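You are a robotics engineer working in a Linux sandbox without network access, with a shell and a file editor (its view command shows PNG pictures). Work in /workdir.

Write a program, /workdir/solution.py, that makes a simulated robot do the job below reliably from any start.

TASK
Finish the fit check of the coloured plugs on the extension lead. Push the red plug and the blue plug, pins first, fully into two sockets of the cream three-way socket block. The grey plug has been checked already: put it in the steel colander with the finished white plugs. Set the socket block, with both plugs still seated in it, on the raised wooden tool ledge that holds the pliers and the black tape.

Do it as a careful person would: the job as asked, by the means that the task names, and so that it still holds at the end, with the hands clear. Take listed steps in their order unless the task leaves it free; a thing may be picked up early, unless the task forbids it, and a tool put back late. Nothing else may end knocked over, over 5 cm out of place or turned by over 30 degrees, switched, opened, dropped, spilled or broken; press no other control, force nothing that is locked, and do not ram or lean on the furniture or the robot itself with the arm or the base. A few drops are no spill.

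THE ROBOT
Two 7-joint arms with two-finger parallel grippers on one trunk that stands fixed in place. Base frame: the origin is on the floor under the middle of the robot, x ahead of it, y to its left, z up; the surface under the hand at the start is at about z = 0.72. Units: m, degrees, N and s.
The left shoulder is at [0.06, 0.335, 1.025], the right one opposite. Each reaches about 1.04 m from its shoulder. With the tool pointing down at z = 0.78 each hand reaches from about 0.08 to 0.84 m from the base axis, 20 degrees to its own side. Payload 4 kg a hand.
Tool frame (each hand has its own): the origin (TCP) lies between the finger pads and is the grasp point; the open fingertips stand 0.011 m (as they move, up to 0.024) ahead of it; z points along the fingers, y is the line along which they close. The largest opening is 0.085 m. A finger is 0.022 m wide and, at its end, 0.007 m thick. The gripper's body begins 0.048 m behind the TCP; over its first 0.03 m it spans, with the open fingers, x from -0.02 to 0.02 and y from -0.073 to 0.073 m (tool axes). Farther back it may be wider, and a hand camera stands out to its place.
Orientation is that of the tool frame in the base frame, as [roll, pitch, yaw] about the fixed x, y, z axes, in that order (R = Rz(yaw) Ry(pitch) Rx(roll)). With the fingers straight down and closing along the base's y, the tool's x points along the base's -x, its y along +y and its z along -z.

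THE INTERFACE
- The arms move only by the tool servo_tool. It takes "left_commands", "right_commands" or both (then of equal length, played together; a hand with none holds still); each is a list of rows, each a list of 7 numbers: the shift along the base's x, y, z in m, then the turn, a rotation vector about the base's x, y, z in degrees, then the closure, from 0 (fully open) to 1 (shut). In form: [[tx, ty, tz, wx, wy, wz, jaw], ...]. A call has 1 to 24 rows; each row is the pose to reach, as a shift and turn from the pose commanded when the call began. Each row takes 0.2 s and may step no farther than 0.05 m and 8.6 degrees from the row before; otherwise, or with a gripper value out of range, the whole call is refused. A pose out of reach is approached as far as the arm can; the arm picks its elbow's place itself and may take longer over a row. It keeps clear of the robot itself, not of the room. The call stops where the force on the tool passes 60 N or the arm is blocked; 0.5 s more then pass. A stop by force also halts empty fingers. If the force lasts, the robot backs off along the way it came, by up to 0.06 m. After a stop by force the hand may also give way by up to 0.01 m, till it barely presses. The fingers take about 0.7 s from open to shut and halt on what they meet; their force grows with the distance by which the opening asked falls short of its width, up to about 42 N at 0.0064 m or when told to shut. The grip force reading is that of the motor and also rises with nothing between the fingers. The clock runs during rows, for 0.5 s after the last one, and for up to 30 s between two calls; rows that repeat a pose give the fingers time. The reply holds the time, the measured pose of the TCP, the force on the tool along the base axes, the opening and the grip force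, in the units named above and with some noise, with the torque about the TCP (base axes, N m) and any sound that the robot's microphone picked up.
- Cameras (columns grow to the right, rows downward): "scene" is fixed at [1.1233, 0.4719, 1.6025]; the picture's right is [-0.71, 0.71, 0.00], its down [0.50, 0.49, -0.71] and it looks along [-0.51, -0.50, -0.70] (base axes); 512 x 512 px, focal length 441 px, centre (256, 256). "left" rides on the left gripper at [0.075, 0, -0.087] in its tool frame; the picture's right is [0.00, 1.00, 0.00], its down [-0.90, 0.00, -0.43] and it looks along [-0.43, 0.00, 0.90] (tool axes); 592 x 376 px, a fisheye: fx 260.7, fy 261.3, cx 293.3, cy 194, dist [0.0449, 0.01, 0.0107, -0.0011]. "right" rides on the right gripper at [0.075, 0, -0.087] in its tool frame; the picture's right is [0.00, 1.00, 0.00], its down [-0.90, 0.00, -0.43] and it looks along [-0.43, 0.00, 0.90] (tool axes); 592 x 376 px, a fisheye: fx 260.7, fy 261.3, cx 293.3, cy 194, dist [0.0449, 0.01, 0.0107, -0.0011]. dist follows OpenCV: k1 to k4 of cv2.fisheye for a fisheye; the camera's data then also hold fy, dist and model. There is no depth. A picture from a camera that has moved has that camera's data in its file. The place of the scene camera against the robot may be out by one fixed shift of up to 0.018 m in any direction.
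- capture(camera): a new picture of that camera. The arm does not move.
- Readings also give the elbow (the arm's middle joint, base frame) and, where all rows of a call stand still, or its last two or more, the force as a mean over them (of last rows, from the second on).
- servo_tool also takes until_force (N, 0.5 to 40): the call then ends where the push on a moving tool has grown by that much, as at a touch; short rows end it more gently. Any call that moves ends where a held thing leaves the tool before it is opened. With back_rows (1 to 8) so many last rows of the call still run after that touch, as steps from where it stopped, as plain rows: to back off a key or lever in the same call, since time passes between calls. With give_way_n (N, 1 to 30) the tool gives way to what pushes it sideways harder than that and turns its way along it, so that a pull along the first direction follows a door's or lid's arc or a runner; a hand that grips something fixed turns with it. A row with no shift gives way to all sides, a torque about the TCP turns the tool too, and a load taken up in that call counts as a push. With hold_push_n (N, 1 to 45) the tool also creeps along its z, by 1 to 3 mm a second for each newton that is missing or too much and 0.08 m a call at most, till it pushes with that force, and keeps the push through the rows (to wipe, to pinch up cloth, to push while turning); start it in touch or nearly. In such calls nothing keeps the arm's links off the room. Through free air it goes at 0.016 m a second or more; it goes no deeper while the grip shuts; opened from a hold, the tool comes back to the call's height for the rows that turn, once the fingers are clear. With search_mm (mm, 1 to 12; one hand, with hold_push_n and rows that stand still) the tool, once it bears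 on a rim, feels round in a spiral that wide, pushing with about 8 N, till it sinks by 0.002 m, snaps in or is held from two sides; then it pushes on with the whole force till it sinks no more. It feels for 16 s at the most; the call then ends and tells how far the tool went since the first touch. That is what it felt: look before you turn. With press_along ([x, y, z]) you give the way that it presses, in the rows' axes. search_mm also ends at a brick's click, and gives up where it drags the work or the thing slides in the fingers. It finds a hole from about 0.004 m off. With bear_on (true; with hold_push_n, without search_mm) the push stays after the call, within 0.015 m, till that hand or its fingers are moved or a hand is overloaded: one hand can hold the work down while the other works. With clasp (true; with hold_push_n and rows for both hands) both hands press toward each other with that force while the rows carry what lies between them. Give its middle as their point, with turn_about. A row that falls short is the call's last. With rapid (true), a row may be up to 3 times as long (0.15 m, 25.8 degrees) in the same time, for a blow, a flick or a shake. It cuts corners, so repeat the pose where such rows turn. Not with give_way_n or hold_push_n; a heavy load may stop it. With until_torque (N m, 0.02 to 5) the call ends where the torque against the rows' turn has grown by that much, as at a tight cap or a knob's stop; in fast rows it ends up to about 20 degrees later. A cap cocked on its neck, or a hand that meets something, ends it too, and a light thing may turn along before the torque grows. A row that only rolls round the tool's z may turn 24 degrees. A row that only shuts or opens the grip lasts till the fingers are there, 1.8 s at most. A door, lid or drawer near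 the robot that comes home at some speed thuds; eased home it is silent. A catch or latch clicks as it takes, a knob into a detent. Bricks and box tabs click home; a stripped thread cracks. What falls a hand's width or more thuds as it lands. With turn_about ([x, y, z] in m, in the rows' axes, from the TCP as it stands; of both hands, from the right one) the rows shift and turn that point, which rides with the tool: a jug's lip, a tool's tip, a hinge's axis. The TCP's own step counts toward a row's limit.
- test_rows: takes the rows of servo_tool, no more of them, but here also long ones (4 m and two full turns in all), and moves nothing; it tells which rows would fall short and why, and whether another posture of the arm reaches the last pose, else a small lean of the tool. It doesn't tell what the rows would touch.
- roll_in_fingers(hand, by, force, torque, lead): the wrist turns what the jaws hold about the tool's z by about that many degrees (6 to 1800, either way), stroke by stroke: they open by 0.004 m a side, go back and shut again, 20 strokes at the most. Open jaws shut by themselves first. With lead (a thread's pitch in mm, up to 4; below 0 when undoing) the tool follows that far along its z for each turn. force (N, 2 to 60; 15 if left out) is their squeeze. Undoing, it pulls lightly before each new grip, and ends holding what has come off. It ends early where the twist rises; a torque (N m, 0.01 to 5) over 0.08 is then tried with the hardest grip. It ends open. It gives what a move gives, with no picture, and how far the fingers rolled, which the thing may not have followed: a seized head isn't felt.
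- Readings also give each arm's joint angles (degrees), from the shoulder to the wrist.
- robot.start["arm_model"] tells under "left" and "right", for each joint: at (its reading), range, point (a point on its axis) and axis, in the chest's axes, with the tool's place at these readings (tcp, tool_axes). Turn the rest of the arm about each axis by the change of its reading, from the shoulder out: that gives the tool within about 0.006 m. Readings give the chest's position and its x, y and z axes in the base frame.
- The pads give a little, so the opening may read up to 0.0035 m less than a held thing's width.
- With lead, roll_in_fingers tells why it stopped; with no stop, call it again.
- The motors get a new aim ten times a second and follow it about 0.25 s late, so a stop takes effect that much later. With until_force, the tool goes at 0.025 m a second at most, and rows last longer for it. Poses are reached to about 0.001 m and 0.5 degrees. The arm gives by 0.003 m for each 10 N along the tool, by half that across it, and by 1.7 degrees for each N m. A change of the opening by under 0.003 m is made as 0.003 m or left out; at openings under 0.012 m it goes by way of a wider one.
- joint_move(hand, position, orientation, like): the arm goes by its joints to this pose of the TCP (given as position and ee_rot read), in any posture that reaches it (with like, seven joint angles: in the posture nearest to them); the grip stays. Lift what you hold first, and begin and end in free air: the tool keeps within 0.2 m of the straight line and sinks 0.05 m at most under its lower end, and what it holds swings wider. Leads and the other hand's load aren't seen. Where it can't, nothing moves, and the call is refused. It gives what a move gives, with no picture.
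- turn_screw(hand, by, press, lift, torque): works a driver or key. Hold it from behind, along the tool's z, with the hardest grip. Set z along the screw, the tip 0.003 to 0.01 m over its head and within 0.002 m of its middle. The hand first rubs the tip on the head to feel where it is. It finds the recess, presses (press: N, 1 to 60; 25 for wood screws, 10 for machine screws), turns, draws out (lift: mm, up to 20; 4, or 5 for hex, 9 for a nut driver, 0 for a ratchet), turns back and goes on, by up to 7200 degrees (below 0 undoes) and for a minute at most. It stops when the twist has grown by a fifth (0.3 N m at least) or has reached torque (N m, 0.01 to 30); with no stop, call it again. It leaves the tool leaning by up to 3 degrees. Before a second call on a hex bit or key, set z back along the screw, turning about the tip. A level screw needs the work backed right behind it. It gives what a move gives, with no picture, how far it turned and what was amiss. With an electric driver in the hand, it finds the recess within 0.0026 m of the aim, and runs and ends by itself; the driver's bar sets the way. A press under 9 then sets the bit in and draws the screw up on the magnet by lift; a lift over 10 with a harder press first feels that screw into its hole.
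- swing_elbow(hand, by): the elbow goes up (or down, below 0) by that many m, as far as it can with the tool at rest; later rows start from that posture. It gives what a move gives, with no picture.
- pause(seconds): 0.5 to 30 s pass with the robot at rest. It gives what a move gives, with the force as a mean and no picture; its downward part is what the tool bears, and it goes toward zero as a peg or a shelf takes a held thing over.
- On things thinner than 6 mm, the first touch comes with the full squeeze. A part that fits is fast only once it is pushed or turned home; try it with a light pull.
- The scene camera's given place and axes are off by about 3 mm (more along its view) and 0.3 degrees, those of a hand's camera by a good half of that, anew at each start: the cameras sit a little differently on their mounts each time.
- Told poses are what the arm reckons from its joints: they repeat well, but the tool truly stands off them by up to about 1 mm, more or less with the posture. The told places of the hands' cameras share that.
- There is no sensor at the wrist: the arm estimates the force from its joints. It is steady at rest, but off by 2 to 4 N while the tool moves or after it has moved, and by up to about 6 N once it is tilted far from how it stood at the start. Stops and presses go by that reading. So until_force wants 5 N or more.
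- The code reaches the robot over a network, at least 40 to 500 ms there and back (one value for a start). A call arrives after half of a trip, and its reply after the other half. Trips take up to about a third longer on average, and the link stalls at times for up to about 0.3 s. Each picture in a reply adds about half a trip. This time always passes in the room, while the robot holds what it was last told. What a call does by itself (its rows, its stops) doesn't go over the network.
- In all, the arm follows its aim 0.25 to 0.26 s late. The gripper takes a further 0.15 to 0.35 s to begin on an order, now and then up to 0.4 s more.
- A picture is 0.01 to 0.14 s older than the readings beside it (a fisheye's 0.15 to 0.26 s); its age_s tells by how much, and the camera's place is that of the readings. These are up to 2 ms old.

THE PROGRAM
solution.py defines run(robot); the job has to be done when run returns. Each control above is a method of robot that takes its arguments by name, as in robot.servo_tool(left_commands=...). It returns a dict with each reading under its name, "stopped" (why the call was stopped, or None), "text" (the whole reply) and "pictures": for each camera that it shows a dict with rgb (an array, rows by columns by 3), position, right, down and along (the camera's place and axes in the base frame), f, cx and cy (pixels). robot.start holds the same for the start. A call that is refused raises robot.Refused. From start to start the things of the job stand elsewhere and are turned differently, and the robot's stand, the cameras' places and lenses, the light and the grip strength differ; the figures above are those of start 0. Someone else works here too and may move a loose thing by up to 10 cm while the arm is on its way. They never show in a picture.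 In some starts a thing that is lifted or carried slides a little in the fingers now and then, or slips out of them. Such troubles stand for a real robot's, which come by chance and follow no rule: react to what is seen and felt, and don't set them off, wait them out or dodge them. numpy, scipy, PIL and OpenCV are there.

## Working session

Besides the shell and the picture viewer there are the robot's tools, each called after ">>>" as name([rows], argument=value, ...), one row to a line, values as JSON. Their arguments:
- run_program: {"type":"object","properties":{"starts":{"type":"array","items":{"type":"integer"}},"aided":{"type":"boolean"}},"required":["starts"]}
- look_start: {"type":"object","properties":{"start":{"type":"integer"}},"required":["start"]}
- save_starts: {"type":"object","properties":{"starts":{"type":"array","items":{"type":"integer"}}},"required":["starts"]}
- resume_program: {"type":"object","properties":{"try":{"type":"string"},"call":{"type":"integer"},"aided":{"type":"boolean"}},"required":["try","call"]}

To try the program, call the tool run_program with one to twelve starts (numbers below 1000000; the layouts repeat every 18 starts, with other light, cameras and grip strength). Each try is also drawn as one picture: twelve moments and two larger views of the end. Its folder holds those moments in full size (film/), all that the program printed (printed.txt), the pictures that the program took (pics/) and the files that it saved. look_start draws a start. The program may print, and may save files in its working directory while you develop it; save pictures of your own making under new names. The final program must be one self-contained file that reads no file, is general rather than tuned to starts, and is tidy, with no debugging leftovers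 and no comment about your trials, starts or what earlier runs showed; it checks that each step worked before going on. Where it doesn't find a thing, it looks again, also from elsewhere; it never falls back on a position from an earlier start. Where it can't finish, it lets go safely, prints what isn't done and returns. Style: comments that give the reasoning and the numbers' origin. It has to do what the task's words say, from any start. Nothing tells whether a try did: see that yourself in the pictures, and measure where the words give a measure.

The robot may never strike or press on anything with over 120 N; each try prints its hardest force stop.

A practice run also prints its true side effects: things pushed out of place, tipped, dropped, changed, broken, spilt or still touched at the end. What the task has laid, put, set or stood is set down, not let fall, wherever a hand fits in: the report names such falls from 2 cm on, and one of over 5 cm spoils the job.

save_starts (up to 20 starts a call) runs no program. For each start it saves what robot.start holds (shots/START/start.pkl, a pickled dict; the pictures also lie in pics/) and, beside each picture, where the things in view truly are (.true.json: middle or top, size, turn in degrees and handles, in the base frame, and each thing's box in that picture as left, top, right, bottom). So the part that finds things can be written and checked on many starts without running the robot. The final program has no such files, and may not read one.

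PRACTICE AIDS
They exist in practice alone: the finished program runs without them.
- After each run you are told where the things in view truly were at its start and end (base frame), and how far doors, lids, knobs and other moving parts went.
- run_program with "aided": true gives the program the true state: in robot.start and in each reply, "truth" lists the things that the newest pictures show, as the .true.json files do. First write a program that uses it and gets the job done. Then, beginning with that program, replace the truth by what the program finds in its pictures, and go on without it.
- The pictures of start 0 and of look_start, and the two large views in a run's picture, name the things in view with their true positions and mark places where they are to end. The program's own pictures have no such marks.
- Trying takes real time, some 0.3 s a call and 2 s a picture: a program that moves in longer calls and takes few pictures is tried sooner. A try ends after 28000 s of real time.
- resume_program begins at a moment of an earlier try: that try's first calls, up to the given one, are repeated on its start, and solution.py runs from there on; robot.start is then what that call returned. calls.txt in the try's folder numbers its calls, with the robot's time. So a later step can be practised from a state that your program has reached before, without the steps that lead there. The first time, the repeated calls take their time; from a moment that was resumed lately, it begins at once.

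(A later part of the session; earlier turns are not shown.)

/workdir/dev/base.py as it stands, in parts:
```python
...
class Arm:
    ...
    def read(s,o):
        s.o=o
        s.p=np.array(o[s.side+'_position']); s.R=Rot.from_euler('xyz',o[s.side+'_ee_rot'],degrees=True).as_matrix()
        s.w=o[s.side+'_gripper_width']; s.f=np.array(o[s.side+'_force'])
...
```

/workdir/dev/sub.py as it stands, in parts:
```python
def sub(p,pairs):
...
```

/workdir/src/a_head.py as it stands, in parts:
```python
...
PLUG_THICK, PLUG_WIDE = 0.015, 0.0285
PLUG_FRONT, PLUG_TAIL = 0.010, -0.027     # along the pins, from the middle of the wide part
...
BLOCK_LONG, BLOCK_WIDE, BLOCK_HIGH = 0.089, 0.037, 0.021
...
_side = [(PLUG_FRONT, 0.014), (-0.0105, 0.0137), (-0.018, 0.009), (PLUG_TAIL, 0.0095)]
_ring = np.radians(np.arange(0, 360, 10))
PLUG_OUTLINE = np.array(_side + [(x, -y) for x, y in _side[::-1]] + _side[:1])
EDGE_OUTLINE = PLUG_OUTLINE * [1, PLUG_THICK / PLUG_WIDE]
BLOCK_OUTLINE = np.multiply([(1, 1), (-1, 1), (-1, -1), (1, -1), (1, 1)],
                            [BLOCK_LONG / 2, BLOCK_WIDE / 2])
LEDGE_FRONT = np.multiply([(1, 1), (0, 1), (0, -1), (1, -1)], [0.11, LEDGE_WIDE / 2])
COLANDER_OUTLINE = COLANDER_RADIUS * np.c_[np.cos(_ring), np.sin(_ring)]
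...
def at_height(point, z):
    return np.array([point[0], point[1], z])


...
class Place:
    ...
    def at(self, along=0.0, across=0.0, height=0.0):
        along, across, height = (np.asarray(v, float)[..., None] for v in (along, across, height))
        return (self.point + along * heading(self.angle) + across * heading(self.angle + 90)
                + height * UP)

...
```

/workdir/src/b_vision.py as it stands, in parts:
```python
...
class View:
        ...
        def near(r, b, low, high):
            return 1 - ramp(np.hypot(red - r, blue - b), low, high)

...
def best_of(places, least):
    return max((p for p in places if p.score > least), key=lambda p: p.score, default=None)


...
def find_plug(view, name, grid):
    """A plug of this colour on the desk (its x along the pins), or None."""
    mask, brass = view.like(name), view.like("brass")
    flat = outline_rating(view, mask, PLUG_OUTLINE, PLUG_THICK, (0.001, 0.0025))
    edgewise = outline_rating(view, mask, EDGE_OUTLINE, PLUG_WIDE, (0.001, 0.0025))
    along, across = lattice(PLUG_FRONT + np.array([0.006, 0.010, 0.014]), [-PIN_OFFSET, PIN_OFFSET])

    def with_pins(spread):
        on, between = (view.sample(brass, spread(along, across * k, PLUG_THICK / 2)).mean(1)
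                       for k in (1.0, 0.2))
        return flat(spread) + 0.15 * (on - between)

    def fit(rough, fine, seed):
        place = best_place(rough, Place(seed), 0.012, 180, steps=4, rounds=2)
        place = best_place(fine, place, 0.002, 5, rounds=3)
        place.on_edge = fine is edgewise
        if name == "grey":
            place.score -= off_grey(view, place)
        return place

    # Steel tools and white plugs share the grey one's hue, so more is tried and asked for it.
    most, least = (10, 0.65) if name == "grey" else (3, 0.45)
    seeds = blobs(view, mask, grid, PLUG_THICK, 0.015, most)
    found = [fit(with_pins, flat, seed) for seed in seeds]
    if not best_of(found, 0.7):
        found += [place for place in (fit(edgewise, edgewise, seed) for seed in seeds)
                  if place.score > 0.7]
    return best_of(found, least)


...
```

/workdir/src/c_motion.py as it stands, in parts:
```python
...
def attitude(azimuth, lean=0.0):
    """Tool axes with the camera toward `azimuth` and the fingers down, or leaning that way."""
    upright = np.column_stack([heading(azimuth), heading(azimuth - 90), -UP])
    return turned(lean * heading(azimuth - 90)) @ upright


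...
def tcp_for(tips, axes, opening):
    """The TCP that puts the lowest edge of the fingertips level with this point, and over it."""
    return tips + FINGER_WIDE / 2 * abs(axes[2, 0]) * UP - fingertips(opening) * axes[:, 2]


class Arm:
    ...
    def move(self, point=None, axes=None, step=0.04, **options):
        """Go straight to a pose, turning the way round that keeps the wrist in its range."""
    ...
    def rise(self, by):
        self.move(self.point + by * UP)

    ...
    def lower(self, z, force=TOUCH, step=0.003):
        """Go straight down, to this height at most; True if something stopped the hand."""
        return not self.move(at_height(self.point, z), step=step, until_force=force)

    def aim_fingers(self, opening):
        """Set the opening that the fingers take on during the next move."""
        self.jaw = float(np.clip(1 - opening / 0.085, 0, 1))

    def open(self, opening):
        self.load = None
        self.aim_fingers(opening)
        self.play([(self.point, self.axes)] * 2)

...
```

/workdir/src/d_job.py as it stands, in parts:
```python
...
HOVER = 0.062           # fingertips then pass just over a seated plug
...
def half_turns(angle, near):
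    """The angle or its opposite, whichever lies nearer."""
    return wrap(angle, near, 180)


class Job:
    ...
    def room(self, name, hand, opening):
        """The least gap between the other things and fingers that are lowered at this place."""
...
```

```bash
cd /workdir && cat src/c_motion.py
```

```text
# --------------------------------------------------------------------------- moving

FINGER_WIDE, FINGER_THICK = 0.022, 0.013     # 7 mm thick at its end, 13 mm higher up
WRIST_BACK, WRIST_REACH = 0.31, 0.705        # from the arm model, 20 mm short of full stretch
CLEAR = DESK + 0.15     # TCP height at which a held plug passes over the ledge and colander
TIP_GAP = 0.002         # fingertips over the desk in a grip: deep, yet clear of the arm's error
TOUCH = 7               # the force reading is off by up to 4 N in motion
PUSH = 28               # push fits take up to 24 N, and the reading may be 4 N high


def turned(vector):
    return Rotation.from_rotvec(vector, degrees=True).as_matrix()


def attitude(azimuth, lean=0.0):
    """Tool axes with the camera toward `azimuth` and the fingers down, or leaning that way."""
    upright = np.column_stack([heading(azimuth), heading(azimuth - 90), -UP])
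    return turned(lean * heading(azimuth - 90)) @ upright


def split(axes):
    """Tool axes as the azimuth of an upright hand and the rotation vector that tilts it."""
    hinge = np.cross(-UP, axes[:, 2])
    size = np.linalg.norm(hinge)
    tilt = hinge / (size + 1e-12) * np.degrees(np.arctan2(size, -axes[2, 2]))
    return bearing(turned(-tilt) @ axes[:, 0]), tilt


def fingertips(opening):
    """How far the fingertips stand ahead of the TCP: 11 to 24 mm, as they swing on links."""
    return 0.011 + 0.057 * (np.sqrt(1 - (opening / 0.114 - 0.1) ** 2) - 0.764)


def tcp_for(tips, axes, opening):
    """The TCP that puts the lowest edge of the fingertips level with this point, and over it."""
    return tips + FINGER_WIDE / 2 * abs(axes[2, 0]) * UP - fingertips(opening) * axes[:, 2]


class Arm:
    """One arm. It keeps its commanded pose, as rows are relative to that and not to readings."""

    def __init__(self, robot, side, shoulder, middle, rest, posture):
        """`middle` is the azimuth in the middle of the wrist's range, `rest` is (point,
        azimuth) and `posture` the joint angles there that leave each joint most room."""
        self.robot, self.side, self.shoulder = robot, side, np.array(shoulder)
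        self.middle, self.rest, self.posture = middle, rest, posture
        self.readings = robot.start
        self.jaw, self.azimuth = 0.0, middle
        self.load = None        # the width of what it holds
        self.mat = None         # the mat's colour in its camera
        self.snapped = False    # whether a plug was heard to catch
        self.parked = False
        self.adopt_readings()

    @property
    def width(self):
        return self.readings[f"{self.side}_gripper_width"]

    @property
    def height(self):
        return self.readings[f"{self.side}_position"][2]

    def adopt_readings(self):
        self.point = np.array(self.readings[f"{self.side}_position"])
        angles = self.readings[f"{self.side}_ee_rot"]
        self.axes = Rotation.from_euler("xyz", angles, degrees=True).as_matrix()
        self.azimuth = wrap(split(self.axes)[0], self.azimuth)

    def reaches(self, point, axes):
        return np.linalg.norm(point - WRIST_BACK * axes[:, 2] - self.shoulder) < WRIST_REACH

    def check_load(self):
        if self.load and (self.width < self.load - 0.005 or "left the tool" in self.readings["text"]):
            self.load = None
            raise Trouble(f"a held thing slipped out near the {self.side} hand")

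    def look(self):
        view = View(self.robot.capture(camera=self.side)["pictures"][self.side], self.mat)
        self.mat = view.mat
        return view

    def look_from(self, point, axes):
        """A view from this pose, or from as near to it as the arm gets."""
        with suppress(OutOfReach):
            self.travel(point, axes)
        return self.look()

    def play(self, poses, **options):
        """Run one call of (point, axes) rows; False if it ended at a touch."""
        rows = [np.r_[point - self.point,
                      Rotation.from_matrix(axes @ self.axes.T).as_rotvec(degrees=True),
                      self.jaw].tolist() for point, axes in poses]
        try:
            self.readings = self.robot.servo_tool(**{f"{self.side}_commands": rows}, **options)
        except self.robot.Refused as refusal:
            raise Trouble(f"a move of the {self.side} arm was refused: {refusal}") from refusal
        self.parked = False
        self.snapped |= any(line.startswith("heard") and "snap" in line
                            for line in self.readings["text"].splitlines())
        stopped, short = self.readings["stopped"], "out of reach" in self.readings["text"]
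        for _, axes in poses:
            self.azimuth = wrap(split(axes)[0], self.azimuth)
        if stopped or short or "hold_push_n" in options:
            self.adopt_readings()
        else:
            self.point, self.axes = poses[-1]
        self.check_load()
        if stopped and not options:
            raise Trouble(f"the {self.side} arm was stopped: {stopped}")
        if short:
            raise OutOfReach(f"the {self.side} arm fell short of {np.round(poses[-1][0], 3)}")
        return not stopped

    def move(self, point=None, axes=None, step=0.04, **options):
        """Go straight to a pose, turning the way round that keeps the wrist in its range."""
        start, azimuth, tilt = self.point, self.azimuth, split(self.axes)[1]
        shift = np.zeros(3) if point is None else point - start
        goal, goal_tilt = split(self.axes if axes is None else axes)
        goal = wrap(goal, azimuth)
        if abs(goal - self.middle) > 200:
            goal = wrap(goal, self.middle)
        turn, tip = goal - azimuth, goal_tilt - tilt
        count = 1 + int(max(np.linalg.norm(shift) / step, (abs(turn) + np.linalg.norm(tip)) / 8.2))
        poses = [(start + k * shift, turned(tilt + k * tip) @ attitude(azimuth + k * turn))
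                 for k in np.arange(1, count + 1) / count]
        return all(self.play(poses[i:i + 24], **options) for i in range(0, count, 24))

    def rise(self, by):
        self.move(self.point + by * UP)

    def travel(self, point, axes=None):
        """Go to a pose by way of a height that clears everything on the desk."""
        if apart(point, self.point) > 0.03:
            if self.point[2] < CLEAR - 0.02:
                self.move(at_height(self.point, CLEAR))
            if point[2] < CLEAR:
                self.move(at_height(point, CLEAR), axes)
        self.move(point, axes)

    def lower(self, z, force=TOUCH, step=0.003):
        """Go straight down, to this height at most; True if something stopped the hand."""
        return not self.move(at_height(self.point, z), step=step, until_force=force)

    def aim_fingers(self, opening):
        """Set the opening that the fingers take on during the next move."""
        self.jaw = float(np.clip(1 - opening / 0.085, 0, 1))

    def open(self, opening):
        self.load = None
        self.aim_fingers(opening)
        self.play([(self.point, self.axes)] * 2)

    def shut(self):
        self.aim_fingers(0)
        self.play([(self.point, self.axes)] * 3)
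        return self.width

    def grip(self, point, axes, width, opening, slack):
        """Go down to a pose and shut; True if the fingers then hold a thing of this width."""
        self.move(point + 0.026 * UP, axes)
        if self.lower(point[2], step=0.005):
            if self.height > point[2] + LEAD_THICK + 0.001:
                return False
            self.rise(0.0015)       # a finger only stood on the lead
        if self.shut() > width + 0.002:     # the lead is caught too, so grip above it
            self.open(opening)
            self.move(point + LEAD_THICK * UP - (TIP_GAP - 0.0005) * UP)
            self.shut()
        if -0.0025 < self.width - width < slack:
            self.load = width
        else:
            self.open(opening)
        return self.load is not None

    def park(self):
        """Rise, and go by the joints to the rest pose, which also unwinds the wrist."""
        if self.parked:
            return
        if self.point[2] < DESK + 0.2:
            with suppress(OutOfReach):
                self.move(at_height(self.point, DESK + 0.22))
        point, azimuth = self.rest
        try:
            self.readings = self.robot.joint_move(hand=self.side, position=point, like=self.posture,
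                                                  orientation=[180, 0, azimuth])
            self.azimuth = azimuth
            self.adopt_readings()
            self.check_load()
        except self.robot.Refused:
            self.move(np.array(point), attitude(azimuth))
        self.parked = True
```

```bash
cd /workdir && cat src/d_job.py
```

```text
# --------------------------------------------------------------------------- the job

HOVER = 0.062           # fingertips then pass just over a seated plug
SPARE = 0.0055          # opening to spare on each side of a plug; pictures are good to 3 mm
IN_LEFT = fingertips(PLUG_WIDE) + TIP_GAP - PLUG_THICK / 2     # a plug's middle ahead of the TCP
IN_RIGHT = fingertips(PLUG_THICK) + 0.007      # its front face: the fingers stay 7 mm back
PIN_REACH = IN_RIGHT + PIN_LONG

# The plug changes hands low over the middle of the desk, its pins 38 degrees off plumb:
# that shares the quarter turn between the wrists and keeps both hands off the desk.
MEETING = np.array([0.52, -0.07, DESK + 0.11])
GIVING = attitude(135, -52)
TAKING = GIVING[:, [1, 2, 0]]

# Places of the right hand from which its camera covers the desk, the first one best.
LOOKOUTS = [(0.56, -0.2), (0.46, -0.05), (0.46, -0.38), (0.66, -0.05), (0.68, -0.35)]
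LOOKOUT_HEIGHT = DESK + 0.28

ATTEMPTS = 6            # at each step, before the job is given up


def title(name):
    return "socket block" if name == "block" else f"{name} plug"


def half_turns(angle, near):
    """The angle or its opposite, whichever lies nearer."""
    return wrap(angle, near, 180)


class Job:
    def __init__(self, robot):
        # Each arm rests far out on its own side, so that the other can reach across the desk.
        self.left = Arm(robot, "left", (0.06, 0.335, 1.025), 315,
                        ([0.45, 0.42, LOOKOUT_HEIGHT], 225), [-13, 15, 0, 98, 0, 67, 148])
        self.right = Arm(robot, "right", (0.06, -0.335, 1.025), 20,
                         ([0.42, -0.48, LOOKOUT_HEIGHT], 0), [-22, 14, 0, 99, 0, 67, 22])
        self.places = {}        # what lies on the desk, as last seen
        self.mat_room = None
        self.seated = []        # plugs that stand in the block
        self.loose = Counter()  # how often each plug failed to catch
        self.lead_known = False
        self.ledge = None
        self.finished = set()

    def open_steps(self):
        """What is still to do, in the task's order, as (words, step)."""
        steps = [(set(SOCKETS), "seat the red and blue plugs", self.seat_plug),
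                 ({"grey"}, "put the grey plug in the colander", self.put_grey_away),
                 ({"block"}, "set the socket block on the ledge", self.shelve_block)]
        return [(words, step) for names, words, step in steps if names - self.finished]

    def other(self, arm):
        return self.left if arm is self.right else self.right

    # ---- finding things

    def find(self, view, name, grid):
        if name != "block":
            return find_plug(view, name, grid)
        block = find_block(view, grid, self.seated)
        if block and not self.seated and name in self.places:
            block.angle = half_turns(block.angle, self.places[name].angle)
        return block

    def survey(self, *needed):
        """Find afresh all that lies on the desk, from more places till the needed are seen."""
        names = [name for name in ("block", "red", "blue", "grey", "green")
                 if name not in self.seated and name not in self.finished]
        found = {}
        self.left.park()
        for i, point in enumerate(LOOKOUTS):
            view = self.right.look_from(at_height(point, LOOKOUT_HEIGHT), attitude(0))
            if i == 0:
                self.mat_room = room_on_mat(view)
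            for name in names:
                place = found.get(name) or self.find(view, name, WORKSPACE)
                if place:
                    found[name] = place
            if all(name in found for name in needed):
                self.places.update(found)
                return
        raise Trouble("cannot see the " + " or the ".join(title(n) for n in needed if n not in found))

    def close_in(self, arm, name, pose):
        """Hover over a thing, following it till it is seen where it was expected.

        pose(place) gives the hand's point and axes. Returns the last view.
        """
        for _ in range(4):
            expected = self.places[name]
            arm.travel(*pose(expected))
            view = arm.look()
            seen = self.find(view, name, Grid.around(expected.point, 0.14))
            if seen is None:
                self.survey(name)
                self.other(arm).park()
                continue
            self.places[name] = seen
            if seen.near(expected, 0.015, 15):
                return view
        raise Trouble(f"cannot get a steady look at the {title(name)}")

    def room(self, name, hand, opening):
        """The least gap between the other things and fingers that are lowered at this place."""
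        def fingers(wide, thick):
            offsets = opening / 2 + np.linspace(0, thick, 4)
            return hand.at(*lattice(np.linspace(-wide / 2, wide / 2, 5), np.r_[offsets, -offsets], [0]))

        low = fingers(FINGER_WIDE, FINGER_THICK)
        high = fingers(0.04, 0.03)      # the knuckles, level with the tail of a seated plug
        gaps = [0.05]
        for other, place in self.places.items():
            if other == "block" != name:
                gaps.append(place.gap(low, BLOCK_LONG, BLOCK_WIDE))
                gaps += [replace(place, point=place.at(SOCKETS[plug])).gap(high, PLUG_THICK, PLUG_WIDE)
                         for plug in self.seated]
            elif other != name:
                gaps.append(place.gap(low, -2 * PLUG_TAIL, PLUG_WIDE))
        return min(gaps)

    def free_spot(self, near, radius):
        """The nearest point that both hands reach and that has this much bare mat round it."""
        points = WORKSPACE.points()
        room = self.mat_room.copy()
        for arm in (self.left, self.right):
            room[apart(points, arm.shoulder) > WRIST_REACH - 0.04] = -1
        usable = points[room >= min(radius, room.max())]
        return usable[np.argmin(apart(usable, near))]

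    # ---- handling things

    def pick(self, arm, name, attitudes):
        """Grip a thing across its width, in the first of attitudes(place) that is in reach.

        Returns by how much the grip is higher than usual.
        """
        width, spare = (BLOCK_WIDE, 0.009) if name == "block" else (PLUG_WIDE, SPARE)
        opening = width + 2 * spare
        shifts = ([(along * 0.001, 0) for along in (0, -14, 14, -28, 28)] if name == "block"
                  else [(0, across * 0.001) for across in sorted(range(-4, 5), key=abs)])

        def pose(place, height=TIP_GAP + HOVER, along=0.0, across=0.0):
            for axes in attitudes(place):
                if arm.reaches(tcp_for(place.point, axes, width), axes):
                    return tcp_for(place.at(along, across, height), axes, width), axes
            raise Trouble(f"the {title(name)} is out of the {arm.side} hand's reach")

        def gap(shift):
            place = self.places[name]
            room = self.room(name, replace(place, point=place.at(*shift)), opening)
            # The fingers taper, so they wedge their way into a gap that is 3 mm too narrow.
            return min(room + 0.003, spare - abs(shift[1]), 0.007)

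        for attempt in range(4):
            self.other(arm).park()
            self.uncover(arm, name, pose, opening)
            shifts.sort(key=gap, reverse=True)
            if self.beside_block(name) and (attempt == 2 or gap(shifts[0]) < 0):
                self.set_aside(self.right, "block")
                continue
            point, axes = pose(self.places[name], TIP_GAP, *shifts[attempt])
            # When nothing else helps, the lead is gripped along with the block.
            slack = LEAD_THICK if name == "block" and attempt == 3 else 0.0025
            if arm.grip(point, axes, width, opening, slack):
                if name != "block":
                    del self.places[name]
                return arm.point[2] - point[2]
            arm.rise(HOVER)
        raise Trouble(f"the fingers find no clean grip on the {title(name)}")

    def beside_block(self, name):
        """Whether the block stands so near a plug that it may be in the fingers' way."""
        block = self.places.get("block")
        return (name != "block" and block is not None
                and block.gap(self.places[name].point, BLOCK_LONG, BLOCK_WIDE) < 0.04)

    def set_down(self, arm, lowest):
        """Lower what is held till it stands, and let go; `lowest` bounds the fingertips."""
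        if not arm.lower(tcp_for(lowest * UP, arm.axes, arm.load)[2]):
            raise Trouble("nothing took the held thing where it was to be set down")
        arm.open(arm.load + 0.011)

    def put_on_desk(self, arm, spot):
        tips = partial(tcp_for, axes=arm.axes, opening=arm.load)
        arm.move(at_height(arm.point, max(arm.point[2], tips(spot + 0.03 * UP)[2])))
        arm.move(at_height(tips(spot), arm.point[2]))
        self.set_down(arm, DESK - 0.008)
        arm.rise(HOVER)

    def set_aside(self, arm, name):
        """Move a thing to the nearest bare spot that both hands reach."""
        spot = self.free_spot(self.places[name].point, 0.06 if name == "block" else 0.045)
        self.pick(arm, name, lambda place: [attitude(half_turns(place.angle, arm.middle))])
        if name != "block":
            arm.move(at_height(arm.point, CLEAR - 0.03))
        self.put_on_desk(arm, spot)
        self.survey(name)

    def bring_in_reach(self, arm, name, attitudes):
        """Have the other hand move a thing nearer if this one cannot reach it."""
        place = self.places[name]
        if not any(arm.reaches(tcp_for(place.point, axes, 0), axes) for axes in attitudes(place)):
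            self.set_aside(self.other(arm), name)

    # ---- the lead

    def find_lead_end(self):
        """Turn the block's x to its lead, which shows as a dark spot on one end face."""
        block, marks = self.places["block"], {}
        axes = attitude(half_turns(block.angle + 90, 30))
        for end in (1, -1):
            view = self.right.look_from(block.at(end * 0.13, 0, 0.135) - 0.02 * axes[:, 0], axes)
            seen = self.find(view, "block", Grid.around(block.point, 0.08))
            if not (seen and seen.near(block, 0.015, 15)):
                raise Trouble("the socket block is no longer where it was")
            marks[end] = lead_mark(view, seen, end)
        if marks[-1] > marks[1]:
            block.angle = wrap(block.angle + 180)
        self.lead_known = True

    def uncover(self, arm, name, pose, opening):
        """Hover over a thing as close_in does, and take the lead off it if it lies there."""
        for lifts_left in range(4, -1, -1):
            arm.aim_fingers(opening)
            view = self.close_in(arm, name, pose)
            covered = lead_on_top(view, name, self.places[name], self.seated)
            if not (len(covered) and lifts_left):
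                return
            self.lift_lead(arm, name, covered)

    def lift_lead(self, arm, name, covered):
        """Pinch the lead and carry it sideways off a thing, by a short way and not onto another."""
        neighbours = apart(covered[:, None], covered) < 0.02
        stretch = covered[neighbours[np.argmax(neighbours.sum(1))]]
        middle = stretch.mean(0)
        across = np.linalg.svd(stretch - middle)[2][1]
        corners = self.places[name].at(*(BLOCK_OUTLINE if name == "block" else PLUG_OUTLINE).T)

        def shift(way):     # 25 mm more than it takes, as the lead springs back
            return way * (((corners - middle) @ way).max() + 0.025)

        def cost(way):
            others = [apart(middle + shift(way), place.point)
                      for other, place in self.places.items() if other != name]
            return np.linalg.norm(shift(way)) - min(others + [0.05])

        axes = attitude(half_turns(bearing(across) + 90, arm.middle))
        point = tcp_for(middle + 0.0007 * UP, axes, 0)
        arm.aim_fingers(0.018)
        arm.move(at_height(point, arm.point[2]), axes)
        arm.move(point + 0.02 * UP)
        if arm.lower(point[2]):
            arm.rise(0.001)
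        if 0.001 < arm.shut() < LEAD_THICK + 0.002:
            arm.rise(0.008)
            arm.move(arm.point + shift(min((across, -across), key=cost)), step=0.012)
            arm.lower(point[2])
        arm.open(0.018)
        arm.rise(0.03)

    # ---- the plugs

    def seat_plug(self):
        """Seat the next of the two plugs."""
        def upright(place):
            return [attitude(place.angle)]

        def above(block):
            return block.at(0, 0, 0.1), attitude(half_turns(block.angle + 90, 30))

        def leeway(name):
            """How far this plug, once seated, would stand from one that is yet to be gripped."""
            socket = self.places["block"].at(SOCKETS[name])
            return min([apart(socket, self.places[other].point)
                        for other in waiting if other != name] + [0.07])

        waiting = [name for name in SOCKETS if name not in self.finished]
        name = next((name for name in waiting if name in self.seated), None)
        if name is None:
            self.survey("block", *waiting)
            self.bring_in_reach(self.right, "block", upright)
            self.uncover(self.right, "block", above, 0.085)
            if not self.lead_known:
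                self.find_lead_end()
            name = max(waiting, key=leeway)
            self.bring_in_reach(self.left, name, upright)
            self.hand_over(self.pick(self.left, name, upright))
            self.insert(name)
        while not self.caught(name):
            self.insert(name)
        self.finished.add(name)

    def hand_over(self, raised):
        """Pass the plug from the left hand, which gripped it `raised` too high, to the right."""
        left, right, pins = self.left, self.right, TAKING[:, 2]
        left.move(at_height(left.point, MEETING[2]))
        left.move(MEETING - GIVING @ [PLUG_FRONT, 0, IN_LEFT + raised], GIVING)
        point = MEETING - IN_RIGHT * pins
        right.aim_fingers(PLUG_THICK + 0.021)
        right.move(point - 0.06 * pins, TAKING)
        right.move(point, step=0.015)
        taken = abs(right.shut() - PLUG_THICK) < 0.003
        if taken:
            right.load = PLUG_THICK
            left.open(0.05)
            left.move(left.point - 0.06 * GIVING[:, 2])
            # Half upright first, so that the move by the joints does not swing the hand low.
            left.move(np.array([0.45, 0.12, DESK + 0.23]), attitude(160, -20))
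            left.park()
        else:
            right.open(PLUG_THICK + 0.021)
            right.move(point - 0.06 * pins)
            raise Trouble("the right hand did not get hold of the plug")

    def over_socket(self, name, block, height, share=1.0):
        """The right hand's pose over a plug's socket, or that share of the way out to it."""
        return block.at(share * SOCKETS[name], 0, height), attitude(half_turns(block.angle + 90, 30))

    def enter_socket(self, name):
        """Try to lower the pins of the plug in the right hand into their holes."""
        right, touching = self.right, BLOCK_HIGH + PIN_REACH
        self.close_in(right, "block", partial(self.over_socket, name, height=touching + 0.04))
        # Standing the pins on the block midway between two sockets tells how far they
        # stick out of the hand, and brings them into the plane of the holes.
        block = self.places["block"]
        point, axes = self.over_socket(name, block, touching, 0.5)
        right.move(point + 0.016 * UP, axes)
        touched = right.lower(point[2] - 0.016)
        top = right.height
        shift = pin_to_hole(right.look(), block, name, Place(right.point, right.azimuth))
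        if touched and shift is not None:
            right.rise(0.003)
            right.move(right.point + shift, step=0.005)
            right.lower(top - PIN_LONG, step=0.002)
            if right.height > top - 0.004:      # on the holes' rims: feel round for them
                right.move(at_height(right.point, top + 0.002))
                right.play([(right.point, right.axes)] * 3, hold_push_n=10, search_mm=4)
            if right.height < top - 0.004:
                return True
        right.move(at_height(right.point, top + 0.04))
        return False

    def insert(self, name):
        """Push the plug in the right hand into its socket, and let go."""
        right = self.right
        right.snapped = False
        if not any(self.enter_socket(name) for _ in range(4)):
            raise Trouble(f"the pins of the {name} plug do not enter the socket")
        right.lower(right.point[2] - PIN_LONG - 0.025, PUSH, step=0.002)
        self.seated.append(name)
        right.open(PLUG_THICK + 0.012)
        right.rise(0.045)

    def caught(self, name):
        """Whether a plug in the block is fast. If not, it ends in the right hand again."""
        right = self.right
        if right.snapped:
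            return True
        # It may have slid in the fingers under the push, so it is pressed again from behind.
        view = self.close_in(right, "block", partial(self.over_socket, name, height=0.11))
        block = self.places["block"]
        if block.rated(standing_rating(view, name)) < 0.3:
            self.seated.remove(name)
            raise Trouble(f"the {name} plug is not in its socket")
        tail, axes = self.over_socket(name, block, SEATED_HIGH + fingertips(0))
        right.aim_fingers(0)
        right.move(tail + 0.022 * UP, axes)
        right.shut()
        right.lower(tail[2] - 0.02, PUSH, step=0.002)
        proud = right.height - tail[2]
        flush = abs(proud) < 0.0012
        right.move(tail + 0.022 * UP)
        if right.snapped or (flush and self.loose[name] == 2):
            return True

        # Still no snap: a light pull takes the block along, or else the plug comes out.
        right.open(PLUG_THICK + 0.016)
        right.lower(block.point[2] + BLOCK_HIGH + IN_RIGHT + max(proud, 0))
        if abs(right.shut() - PLUG_THICK) > 0.004:
            right.open(PLUG_THICK + 0.016)
            raise Trouble(f"the fingers find no {name} plug in its socket")
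        before = right.look()
        right.rise(0.01)
        if came_along(before, right.look(), block, 0.01):
            right.lower(right.point[2] - 0.015)
            right.open(PLUG_THICK + 0.012)
            right.rise(0.045)
            return True
        right.load = PLUG_THICK
        self.seated.remove(name)
        right.rise(0.045)
        if not flush:
            raise Trouble(f"the {name} plug stood {proud:.3f} m proud of the block")
        self.loose[name] += 1
        if not self.seated:     # the block's ends may have been mistaken
            block.angle = wrap(block.angle + 180)
        return False

    # ---- the colander

    def see_colander(self, lookouts):
        for point in lookouts:
            view = self.right.look_from(at_height(point, DESK + 0.24), attitude(0, 20))
            colander = find_colander(view)
            if colander:
                return colander.point
        raise Trouble("cannot see the colander")

    def put_grey_away(self):
        # A hand that leans out by 20 degrees reaches the colander; the plug is gripped
        # with the same lean, so that it is level again when it is set down.
        def leaning(plug):
            return [attitude(half_turns(plug.angle, 0), 20)]

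        right = self.right
        self.survey("grey")
        self.bring_in_reach(right, "grey", leaning)
        middle = self.see_colander([(0.68, -0.2), (0.72, -0.38), (0.66, -0.05)])
        self.pick(right, "grey", leaning)
        right.move(at_height(right.point, CLEAR))
        for _ in range(3):
            expected = middle
            right.move(at_height(expected - [0.02, 0, 0], CLEAR + 0.01), attitude(0, 20))
            seen = find_colander(right.look())
            middle = seen.point if seen else self.see_colander([expected - [0.06, 0, 0]])
            if seen and apart(middle, expected) < 0.015:
                break
        else:
            raise Trouble("cannot get a steady look at the colander")
        right.move(at_height(right.point, DESK + 0.085))
        self.set_down(right, DESK - 0.003)
        spot = right.point
        right.move(at_height(spot, CLEAR + 0.02))
        seen = find_colander(right.look())
        if seen and apart(seen.point, spot) > COLANDER_RADIUS - 0.03:
            raise Trouble("the colander was no longer under the grey plug")
        self.finished.add("grey")

    # ---- the ledge

    def see_ledge(self):
        """Find the ledge, which stays put, and look down on its front part."""
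        self.right.park()
        for point in ((0.5, 0.25), (0.58, 0.35), (0.5, 0.15), (0.42, 0.3)):
            if self.ledge is None:
                view = self.left.look_from(at_height(point, LOOKOUT_HEIGHT), attitude(180))
                self.ledge = find_ledge(view)
        if self.ledge is None:
            raise Trouble("cannot see the ledge")
        return self.left.look_from(at_height(self.ledge.at(0.11), LOOKOUT_HEIGHT), attitude(180))

    def stands_well(self, view, block):
        """Whether the block is wholly on the ledge, with both plugs in it."""
        along, across = self.ledge.local(block.at(*BLOCK_OUTLINE.T))
        return (along.min() > 0.01 and np.abs(across).max() < LEDGE_WIDE / 2 - 0.01
                and all(block.rated(standing_rating(view, name)) > 0.3 for name in SOCKETS))

    def shelve_block(self):
        """Carry the block to the ledge till it is seen standing there with both plugs."""
        def grips(block):
            """Either way round, whichever keeps the wrist in range; leaning if need be."""
            azimuth = wrap(block.angle, 225)
            return [attitude(azimuth + 180 * (azimuth < 170), lean) for lean in (0, 20, -20)]

        left, lane = self.left, None
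        for _ in range(3):
            view = self.see_ledge()
            block = find_block(view, Grid.around(self.ledge.at(0.1), LEDGE_WIDE / 2), self.seated)
            if block and self.stands_well(view, block):
                self.finished.add("block")
                left.park()
                return
            if block:
                self.places = {"block": block}
                lane = lane or replace(self.ledge, point=self.ledge.at(self.ledge.local(block.point)[0]))
            else:
                lane = free_lane(view, self.ledge)
                self.survey("block")
                self.bring_in_reach(left, "block", grips)
            self.pick(left, "block", grips)
            self.carry_block(lane)
        raise Trouble("the socket block does not stand well on the ledge")

    def carry_block(self, lane):
        """The block lands with its lead end still over the ledge's near side, so that the
        lead hangs clear of it, and is then slid to the middle with the lead trailing."""
        left = self.left
        axes = turned((lane.angle - 90 - self.places["block"].angle) * UP) @ left.axes

        def over(across, height):
            return tcp_for(lane.at(0, across, TIP_GAP + height), axes, BLOCK_WIDE)

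        left.rise(0.03)
        left.move(over(-LEDGE_WIDE / 2 - 0.08, 0.025), axes, step=0.03)
        left.move(over(-LEDGE_WIDE / 2 + 0.033, 0.025), step=0.03)
        if not left.lower(over(0, -0.012)[2]):
            self.ledge = None
            raise Trouble("the ledge is not where it was seen")
        left.move(at_height(over(-0.01, 0), left.point[2] + 0.0005), step=0.012)
        self.set_down(left, lane.point[2] - 0.012)
        left.rise(HOVER)

    # ---- after a mishap

    def recover(self):
        """Set down whatever is still held, and bring both hands up and out of the way."""
        for arm in (self.right, self.left):
            if arm.load:
                with reported("set down what is held"):
                    self.other(arm).park()
                    arm.move(at_height(arm.point, max(arm.point[2], CLEAR - 0.02)))
                    self.put_on_desk(arm, self.free_spot(arm.point, 0.06))
        for arm in (self.right, self.left):
            with reported(f"park the {arm.side} arm"):
                arm.park()


@contextmanager
def reported(words):
    """Print a trouble and go on."""
    try:
        yield
    except Trouble as trouble:
        print(f"trying to {words}: {trouble}")


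def run(robot):
    job, failures = Job(robot), Counter()
    job.recover()
    while job.open_steps():
        words, step = job.open_steps()[0]
        if failures[words] == ATTEMPTS:
            break
        with reported(words):
            step()
            continue
        failures[words] += 1
        job.recover()
    left_to_do = [words for words, _ in job.open_steps()]
    print("not done: " + "; ".join(left_to_do) if left_to_do else "all done")
```

```bash
cd /workdir && cat dev/t8.py dev/rp.py dev/sub.py src/z_dev.py dev/mkslip.py dev/lv.sh dev/sum.sh; python3 dev/t8.py
```

```text
exec(open('/workdir/dev/rp.py').read())
from mont import mont
ims=[]
for i,e,v in views('020_start24'):
    if i<5 or i>14: continue
    t=tr(e,'red plug'); p=find_plug(v,'red',WORKSPACE if 'survey' in e['tag'] else Grid.around(at_height(t['centre'],DESK),0.14))
    print(i,e['tag'][:20],t['centre'],t['yaw'],np.round(p.point[:2],4),round(p.angle),round(p.score,2),p.on_edge)
    if i in(5,7): ims.append(e['pic']['rgb'][:260,130:460])
mont(ims,'/tmp/m.png',2,1.5)
import sys,os
os.environ['OMP_NUM_THREADS']='1'
sys.path.insert(0,'/workdir/dev')
from lg import *
exec(open('/workdir/src/a_head.py').read()); exec(open('/workdir/src/b_vision.py').read())
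def views(run):
    mats={}
    for i,e in enumerate(log(run)):
        v=View(e['pic'],mats.get(e['cam'])); mats[e['cam']]=v.mat
        yield i,e,v
def sub(p,pairs):
    p='/workdir/src/'+p
    s=open(p).read()
    for a,b in pairs:
        if isinstance(a,tuple):
            assert s.count(a[0])==1,(p,a[0],s.count(a[0]))
            i=s.index(a[0]); j=s.index(a[1],i) if a[1] else len(s); s=s[:i]+b+s[j:]
        else:
            assert s.count(a)==1,(p,a,s.count(a))
            s=s.replace(a,b)
    open(p,'w').write(s)


# ---- development hooks
import pickle as _pk, inspect as _ins, time as _tm, traceback as _tb
_run=run; _L=[]; _P=[]; _T={}
def _w(*a): _L.append(' '.join(str(x) for x in a))
def _who(n=2): return '<'.join([f.function for f in _ins.stack()[n:] if f.function not in ('run','call','<genexpr>','<listcomp>','<lambda>','play','move','wrapped','look','<module>','_run_code','_run_module_as_main')][:3])
class _Spy:
    def __init__(s,r): s.r=r; s.start=r.start; s.Refused=r.Refused; s.n=0; s.note(r.start)
    def note(s,o):
        for t in o.get('truth') or []:
            old=_T.get(t['name']); _T[t['name']]=t
            if old and 'centre' in t and t['name'].split()[0] in('red','blue','grey','three-way','steel','green') and (np.abs(np.subtract(old['centre'],t['centre'])).max()>0.0015 or abs(old.get('tilt',0)-t.get('tilt',0))>1):
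                _w('      T',t['name'][:9],t['centre'],t.get('yaw'),t.get('tilt'))
    def __getattr__(s,name):
        def call(**kw):
            o=getattr(s.r,name)(**kw); s.n+=1; who=_who()
            side=kw.get('camera') or kw.get('hand') or ('left' if 'left_commands' in kw else 'right')
            if name=='capture':
                _w(s.n,'PIC',len(_P),side,who); _P.append(dict(tag=who,cam=side,pic=o['pictures'][side],truth=o.get('truth') or [],read={k:v for k,v in o.items() if k.startswith(('left_','right_'))})); s.note(o)
            else:
                ex=[l[:150].replace('; the commanded pose is now the measured one','') for l in o['text'].split('\n') if not l.startswith(('left_','right_','chest','t:','left joints','right joints'))]
                ex=['TOUCH' if 'as much as was asked' in l else l for l in ex]
                _w(s.n,o['t'],side[0].upper(),who,o[side+'_position'],'w',o[side+'_gripper_width'],'f',o[side+'_force'][2],[round(v) for v in o[side+'_joint angles']] if name=='joint_move' or [l for l in ex if l!='TOUCH'] else '',*ex)
            return o
        return call
def _fmt(r):
    if isinstance(r,Place): return f'Place({np.round(r.point[:2],4)} {r.angle:.1f} s{r.score:.2f})'
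    if isinstance(r,np.ndarray): return str(np.round(r,4)) if r.size<6 else f'n{r.size} {r.min():.3f}..{r.max():.3f}'
    if isinstance(r,(float,np.floating,tuple)): return str(np.round(r,4))
    return str(r)
def _spy(f):
    def wrapped(*a,**k):
        r=f(*a,**k)
        if _P and f.__name__.startswith(('find','lead_on','lead_m','pin')): _P[-1].setdefault('calls',[]).append((f.__name__,[(tuple(x.point),x.angle) if isinstance(x,Place) else x for x in a[1:] if not isinstance(x,Grid)].__repr__(),(r.point,r.angle,r.score) if isinstance(r,Place) else r))
        _w('      =',f.__name__,*[x for x in a if isinstance(x,(str,int))],_fmt(r))
        return r
    return wrapped
for _n in ('find_plug','find_block','lead_on_top','came_along','lead_mark','pin_to_hole','find_colander','find_ledge','free_lane'): globals()[_n]=_spy(globals()[_n])
for _n in ('free_spot','caught'): setattr(Job,_n,_spy(getattr(Job,_n)))
_print=print
def print(*a): _w('PRINT',*a); _print(*a)
def run(robot):
    try: _run(_Spy(robot))
    except Exception: _w(_tb.format_exc()); raise
    finally:
        _pk.dump(_P,open('log.pkl','wb')); open('log.txt','w').write('\n'.join(_L)+'\n')
# usage: mkslip.py layout:tag:occurrence:side ...
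import sys,re
pos={}
for blk in open('/workdir/layouts.txt').read().split('--- ')[1:]:
    m=re.search(r'three-way\s*\[([-.\d]+),([-.\d]+)',blk); pos[int(blk.split()[0])]=[float(m[1]),float(m[2])]
S={}
for a in sys.argv[1:]:
    l,tag,k,side=a.split(':'); S.setdefault(int(l),[]).append((tag,int(k),side))
open('/workdir/dev/slip.py','w').write(f'''
_POS={pos!r}; _S={S!r}; _cnt=Counter(); _play=Arm.play; _ARMS={{}}; _LAY=[]
def play(self,poses,**o):
    _ARMS[self.side]=self
    if not _LAY and 'three-way socket block' in _T: _LAY.append(min(_POS,key=lambda l:apart(_POS[l],_T['three-way socket block']['centre'][:2])))
    who=_who()
    for tag,k,side in _S.get(_LAY[0] if _LAY else -1,[]):
        if who.startswith(tag):
            _cnt[tag,k]+=1
            if _cnt[tag,k]==k:
                w=_ARMS[side].width; j=1-(w+0.012)/0.085
                _w('PRINT INJECT',tag,k,side,w)
                self.robot.servo_tool(**{{side+'_commands':[[0]*6+[j]]*5+[[0]*6+[1.0]]*4}})
                self.robot.note(self.robot.r.capture(camera='scene'))
    return _play(self,poses,**o)
Arm.play=play
''')
#!/bin/sh
# compact log view: run from to
sed -n "$2,$3p" /workdir/runs/$1/log.txt | sed -E 's/([0-9]\.[0-9]{3})[0-9]/\1/g; s/<(seat_plug|shelve_block|put_grey_away|pick)//; s/^ +/ /' | cut -c1-${4:-130}
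#!/bin/sh
for r in /workdir/runs/$1_*; do echo "== $(basename $r): $(tail -1 $r/calls.txt | cut -d' ' -f1-3) snaps $(grep -c 'heard: snap' $r/log.txt) lifts $(grep -c 'shut<lift_lead' $r/log.txt)"; grep -E "PRINT|Error|heard: [^s]|left the tool|= came_along" $r/log.txt | cut -c1-170 | head -${2:-8}; done
5 look_from<survey<sea [0.642, -0.14, 0.734] -154.0 [ 0.641  -0.1402] 29 0.72 True
6 close_in<uncover<sea [0.642, -0.14, 0.734] -154.0 [ 0.6281 -0.1488] -166 0.73 True
7 close_in<uncover<pic [0.642, -0.14, 0.734] -154.0 [ 0.6276 -0.1447] -156 0.79 True
8 close_in<uncover<pic [0.642, -0.14, 0.734] -154.0 [ 0.6308 -0.1473] -162 0.77 True
9 close_in<uncover<pic [0.642, -0.14, 0.734] -154.0 [ 0.6439 -0.1392] 32 0.76 True
10 close_in<uncover<pic [0.642, -0.14, 0.734] -154.0 [ 0.6282 -0.1455] -159 0.79 True
11 close_in<uncover<pic [0.642, -0.14, 0.734] -154.0 [ 0.6308 -0.1468] -162 0.77 True
12 close_in<uncover<pic [0.642, -0.14, 0.734] -154.0 [ 0.6278 -0.1444] -143 0.78 True
13 look_from<survey<sea [0.642, -0.14, 0.734] -154.0 [ 0.6439 -0.1439] 15 0.57 False
14 close_in<uncover<sea [0.642, -0.14, 0.734] -154.0 [ 0.6417 -0.1402] 28 0.83 True
```

```bash
cd /workdir && cat > /tmp/e.py <<'EOF'
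exec(open('/workdir/dev/sub.py').read())
sub('a_head.py',[
("EDGE_OUTLINE = PLUG_OUTLINE * [1, PLUG_THICK / PLUG_WIDE]\nBLOCK_OUTLINE = np.multiply([(1, 1), (-1, 1), (-1, -1), (1, -1), (1, 1)],\n                            [BLOCK_LONG / 2, BLOCK_WIDE / 2])\n",
 "EDGE_OUTLINE = _square * [PLUG_FRONT - PLUG_TAIL, PLUG_THICK]     # a plug on its narrow side\nBLOCK_OUTLINE = _square * [BLOCK_LONG, BLOCK_WIDE]\n"),
("_ring = np.radians(np.arange(0, 360, 10))\n","_square = np.array([(1, 1), (-1, 1), (-1, -1), (1, -1), (1, 1)]) / 2\n_ring = np.radians(np.arange(0, 360, 10))\n"),
])
EOF
python3 /tmp/e.py; python3 dev/t8.py
```

```text
5 look_from<survey<sea [0.642, -0.14, 0.734] -154.0 [ 0.6338 -0.1439] -152 0.9 True
6 close_in<uncover<sea [0.642, -0.14, 0.734] -154.0 [ 0.6345 -0.1444] -152 0.94 True
7 close_in<uncover<pic [0.642, -0.14, 0.734] -154.0 [ 0.6358 -0.1406] -154 0.91 True
8 close_in<uncover<pic [0.642, -0.14, 0.734] -154.0 [ 0.6377 -0.1433] -154 0.92 True
9 close_in<uncover<pic [0.642, -0.14, 0.734] -154.0 [ 0.637  -0.1432] -152 0.94 True
10 close_in<uncover<pic [0.642, -0.14, 0.734] -154.0 [ 0.636  -0.1417] -156 0.92 True
11 close_in<uncover<pic [0.642, -0.14, 0.734] -154.0 [ 0.6376 -0.1428] -152 0.92 True
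12 close_in<uncover<pic [0.642, -0.14, 0.734] -154.0 [ 0.6356 -0.1412] -156 0.93 True
13 look_from<survey<sea [0.642, -0.14, 0.734] -154.0 [ 0.6345 -0.145 ] -153 0.86 True
14 close_in<uncover<sea [0.642, -0.14, 0.734] -154.0 [ 0.6353 -0.1438] 30 0.93 True
```

View /tmp/m.png

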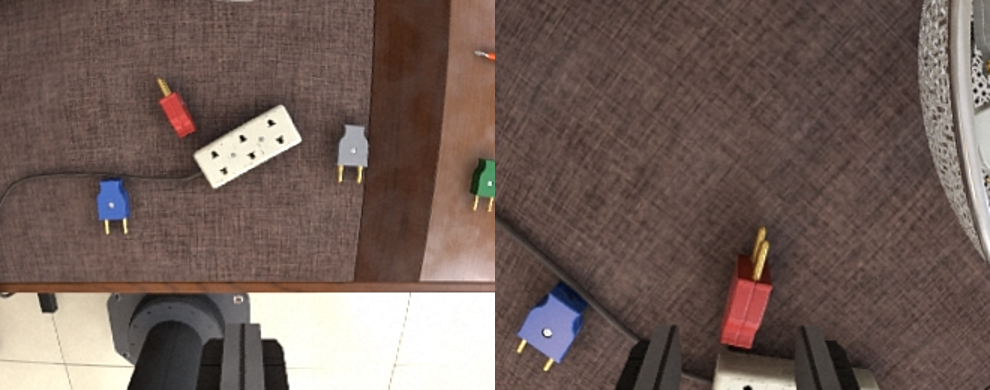

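```bash
cd /workdir && cat > /tmp/e.py <<'EOF'
exec(open('/workdir/dev/sub.py').read())
sub('b_vision.py',[
("""    if not best_of(found, 0.7):
        found += [place for place in (fit(edgewise, edgewise, seed) for seed in seeds)
                  if place.score > 0.7]
    return best_of(found, least)
""","""    if not best_of(found, 0.75):
        return best_of([fit(edgewise, edgewise, seed) for seed in seeds], 0.8) or best_of(found, least)
    return best_of(found, least)
"""),
])
sub('d_job.py',[
("""            if seen.near(expected, 0.015, 15):
                return view
""","""            if seen.on_edge:
                self.tip_over(arm, name)
            elif seen.near(expected, 0.015, 15):
                return view
"""),
("        for _ in range(4):\n            expected = self.places[name]\n","        for _ in range(6):\n            expected = self.places[name]\n"),
("""    def beside_block(self, name):""",'''    def tip_over(self, arm, name):
        """Lay a plug that stands on its edge flat, by brushing its top toward the freer side."""
        plug, opening, jaw = self.places[name], 0.05, arm.jaw
        side = max((1, -1), key=lambda k: self.room(name, replace(plug, point=plug.at(0, k * 0.02)), 0))
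        axes = attitude(half_turns(plug.angle, arm.azimuth))
        # The fingertips pass over the block and over the plug once it lies.
        start, end = (tcp_for(plug.at(0, side * across, BLOCK_HIGH + 0.002), axes, opening)
                      for across in (0.005, 0.04))
        arm.aim_fingers(opening)
        arm.move(at_height(start, arm.point[2]), axes)
        if not arm.lower(start[2], step=0.005):
            arm.move(end, step=0.01)
        arm.jaw = jaw
        arm.rise(HOVER)

    def beside_block(self, name):'''),
])
EOF
python3 /tmp/e.py; python3 dev/t8.py; ./build.sh dev; cat dev/t5.py; sed -n 30,40p runs/020_start24/calls.txt | cut -c1-150
```

```text
5 look_from<survey<sea [0.642, -0.14, 0.734] -154.0 [ 0.6338 -0.1439] -152 0.9 True
6 close_in<uncover<sea [0.642, -0.14, 0.734] -154.0 [ 0.6345 -0.1444] -152 0.94 True
7 close_in<uncover<pic [0.642, -0.14, 0.734] -154.0 [ 0.6358 -0.1406] -154 0.91 True
8 close_in<uncover<pic [0.642, -0.14, 0.734] -154.0 [ 0.6377 -0.1433] -154 0.92 True
9 close_in<uncover<pic [0.642, -0.14, 0.734] -154.0 [ 0.637  -0.1432] -152 0.94 True
10 close_in<uncover<pic [0.642, -0.14, 0.734] -154.0 [ 0.636  -0.1417] -156 0.92 True
11 close_in<uncover<pic [0.642, -0.14, 0.734] -154.0 [ 0.6376 -0.1428] -152 0.92 True
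12 close_in<uncover<pic [0.642, -0.14, 0.734] -154.0 [ 0.6356 -0.1412] -156 0.93 True
13 look_from<survey<sea [0.642, -0.14, 0.734] -154.0 [ 0.6345 -0.145 ] -153 0.86 True
14 close_in<uncover<sea [0.642, -0.14, 0.734] -154.0 [ 0.6353 -0.1438] 30 0.93 True
1307 solution.py
# block / plug finders on all logged pictures
exec(open('/workdir/dev/rp.py').read())
import time,glob,ast
from multiprocessing import Pool
what=sys.argv[1].split(',')
NAME=dict(block='three-way socket block',red='red plug',blue='blue plug',grey='grey plug',green='green plug')
def one(run):
    out=[]; seen=set()
    for i,e,v in views(run):
        for c in e.get('calls',[]):
            arg=eval(c[1].replace('np.float64',''))if c[0] in('find_block','find_plug') else None
            if c[0]=='find_block': name='block'
            elif c[0]=='find_plug': name=arg[0]
            else: continue
            if name not in what: continue
            key=(name,e['tag'],tuple(np.round(v.origin,2)),str(arg))
            if key in seen: continue
            seen.add(key)
            t=tr(e,NAME[name]); 
            if t is None and 'survey' not in e['tag']: continue
            grid=WORKSPACE if e['tag'].startswith('survey') else Grid.around(at_height(t["centre"],DESK if t["centre"][2]<0.8 or name!="block" else DESK+LEDGE_HIGH),0.14)
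            t0=time.process_time()
            p=find_block(v,grid,arg[0]) if name=='block' else find_plug(v,name,grid)
            dt=time.process_time()-t0
            err=None if p is None or t is None else apart(p.point,t['centre'])*1000
            out.append((run,i,name,e['tag'][:24],str(arg[0]) if name=='block' else '',None if p is None else round(p.score,2),None if err is None else round(err,1),t is not None,round(dt,2)))
    return out
runs=sorted(r.split('/')[-2] for r in glob.glob('/workdir/runs/'+(sys.argv[2] if len(sys.argv)>2 else '*')+'/log.pkl') if r.split('/')[-2]>='009')
with Pool(2) as P: R=sum(P.map(one,runs),[])
for name in what:
    r=[x for x in R if x[2]==name]; good=[x for x in r if x[6] is not None and x[6]<7]
    print(name,len(r),'good',len(good),'min score',sorted(x[5] for x in good)[:8],'time',np.mean([x[8] for x in r]))
    for x in r:
        if x not in good and (x[7] or x[5]): print('  ',x)
30 55.9 s servo_tool
31 58.2 s joint_move
32 60.2 s servo_tool
33 63.6 s servo_tool
34 63.7 s capture
35 64.7 s servo_tool
36 66.0 s servo_tool
37 68.6 s joint_move
38 70.8 s servo_tool
39 70.8 s capture
40 75.5 s servo_tool
```

>>> resume_program(try="020_start24", call=36, aided=true)

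```text
start 24: the program ran to its end; ended at 340 s after 151 calls; force stops 0; side effects: none; picture: runs/021_start24/film.png
truly, at the start (base frame, m): red plug middle [0.55, 0.025, 0.727], turned -90.0 degrees; three-way socket block middle [0.605, -0.204, 0.73], turned -150.0 degrees; blue plug middle [0.55, -0.075, 0.727], turned -90.0 degrees; grey plug middle [0.6, -0.3, 0.727], turned -90.0 degrees; steel colander middle [0.825, -0.194, 0.763], turned -117.0 degrees; tool ledge top [0.65, 0.275, 0.805], turned -90.0 degrees; pliers handle middle [0.647, 0.244, 0.81], turned to 0.0 degrees (shut 0.0, open 36.0); steel pliers middle [0.652, 0.232, 0.809], turned -90.0 degrees; insulating tape roll middle [0.714, 0.271, 0.814], turned -70.0 degrees; black screwdriver middle [0.666, 0.32, 0.814], turned 95.0 degrees; glass cup middle [0.766, 0.239, 0.839], turned -90.0 degrees; extension cord middle [0.516, 0.072, 0.678]; plug cover middle [0.733, 0.07, 0.731], turned 48.0 degrees; lead plug middle [0.733, 0.07, 0.724], turned 48.0 degrees; white plug middle [0.787, 0.07, 0.761], turned 172.0 degrees; green plug middle [0.58, -0.45, 0.727], turned -90.0 degrees
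truly, at the end (base frame, m): red plug middle [0.556, 0.245, 0.836], turned -1.0 degrees; three-way socket block middle [0.557, 0.273, 0.815], turned -1.0 degrees; blue plug middle [0.556, 0.301, 0.836], turned -1.0 degrees; grey plug middle [0.808, -0.193, 0.741], turned -93.0 degrees; steel colander middle [0.825, -0.194, 0.763], turned -117.0 degrees; tool ledge top [0.65, 0.275, 0.805], turned -90.0 degrees; black screwdriver middle [0.666, 0.32, 0.814], turned 95.0 degrees; green plug middle [0.58, -0.45, 0.727], turned -90.0 degrees; pliers handle middle [0.647, 0.244, 0.81], turned to 0.0 degrees (shut 0.0, open 36.0); steel pliers middle [0.652, 0.232, 0.809], turned -90.0 degrees; insulating tape roll middle [0.714, 0.271, 0.814], turned -70.0 degrees; orange tester screwdriver middle [0.71, -0.484, 0.726], turned 0.0 degrees; glass cup middle [0.766, 0.239, 0.839], turned -90.0 degrees; extension cord middle [0.509, 0.104, 0.686]
truly, parts that move: pliers handle turns from 0 (shut) to 36 (open) degrees: 0 at the start, 0 to 0 on the way, 0 at the end; right box flap turns from 0 (shut) to 212 (open) degrees: 212 at the start, 212 to 212 on the way, 212 at the end; left box flap turns from 0 (shut) to 204 (open) degrees: 204 at the start, 204 to 204 on the way, 204 at the end
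all done
```

```bash
cd /workdir && python3 dev/t5.py red,blue,grey,green '01[6-9]*' 2>&1 | cut -c1-170 | tail -30
```

```text
multiprocessing.pool.RemoteTraceback: 
"""
Traceback (most recent call last):
  File "/workdir/dev/t5.py", line 21, in one
    grid=WORKSPACE if e['tag'].startswith('survey') else Grid.around(at_height(t["centre"],DESK if t["centre"][2]<0.8 or name!="block" else DESK+LEDGE_HIGH),0.14)
                                                                               ~^^^^^^^^^^
TypeError: 'NoneType' object is not subscriptable
"""

The above exception was the direct cause of the following exception:

Traceback (most recent call last):
  File "/workdir/dev/t5.py", line 29, in <module>
    with Pool(2) as P: R=sum(P.map(one,runs),[])
                             ~~~~~^^^^^^^^^^
TypeError: 'NoneType' object is not subscriptable
```

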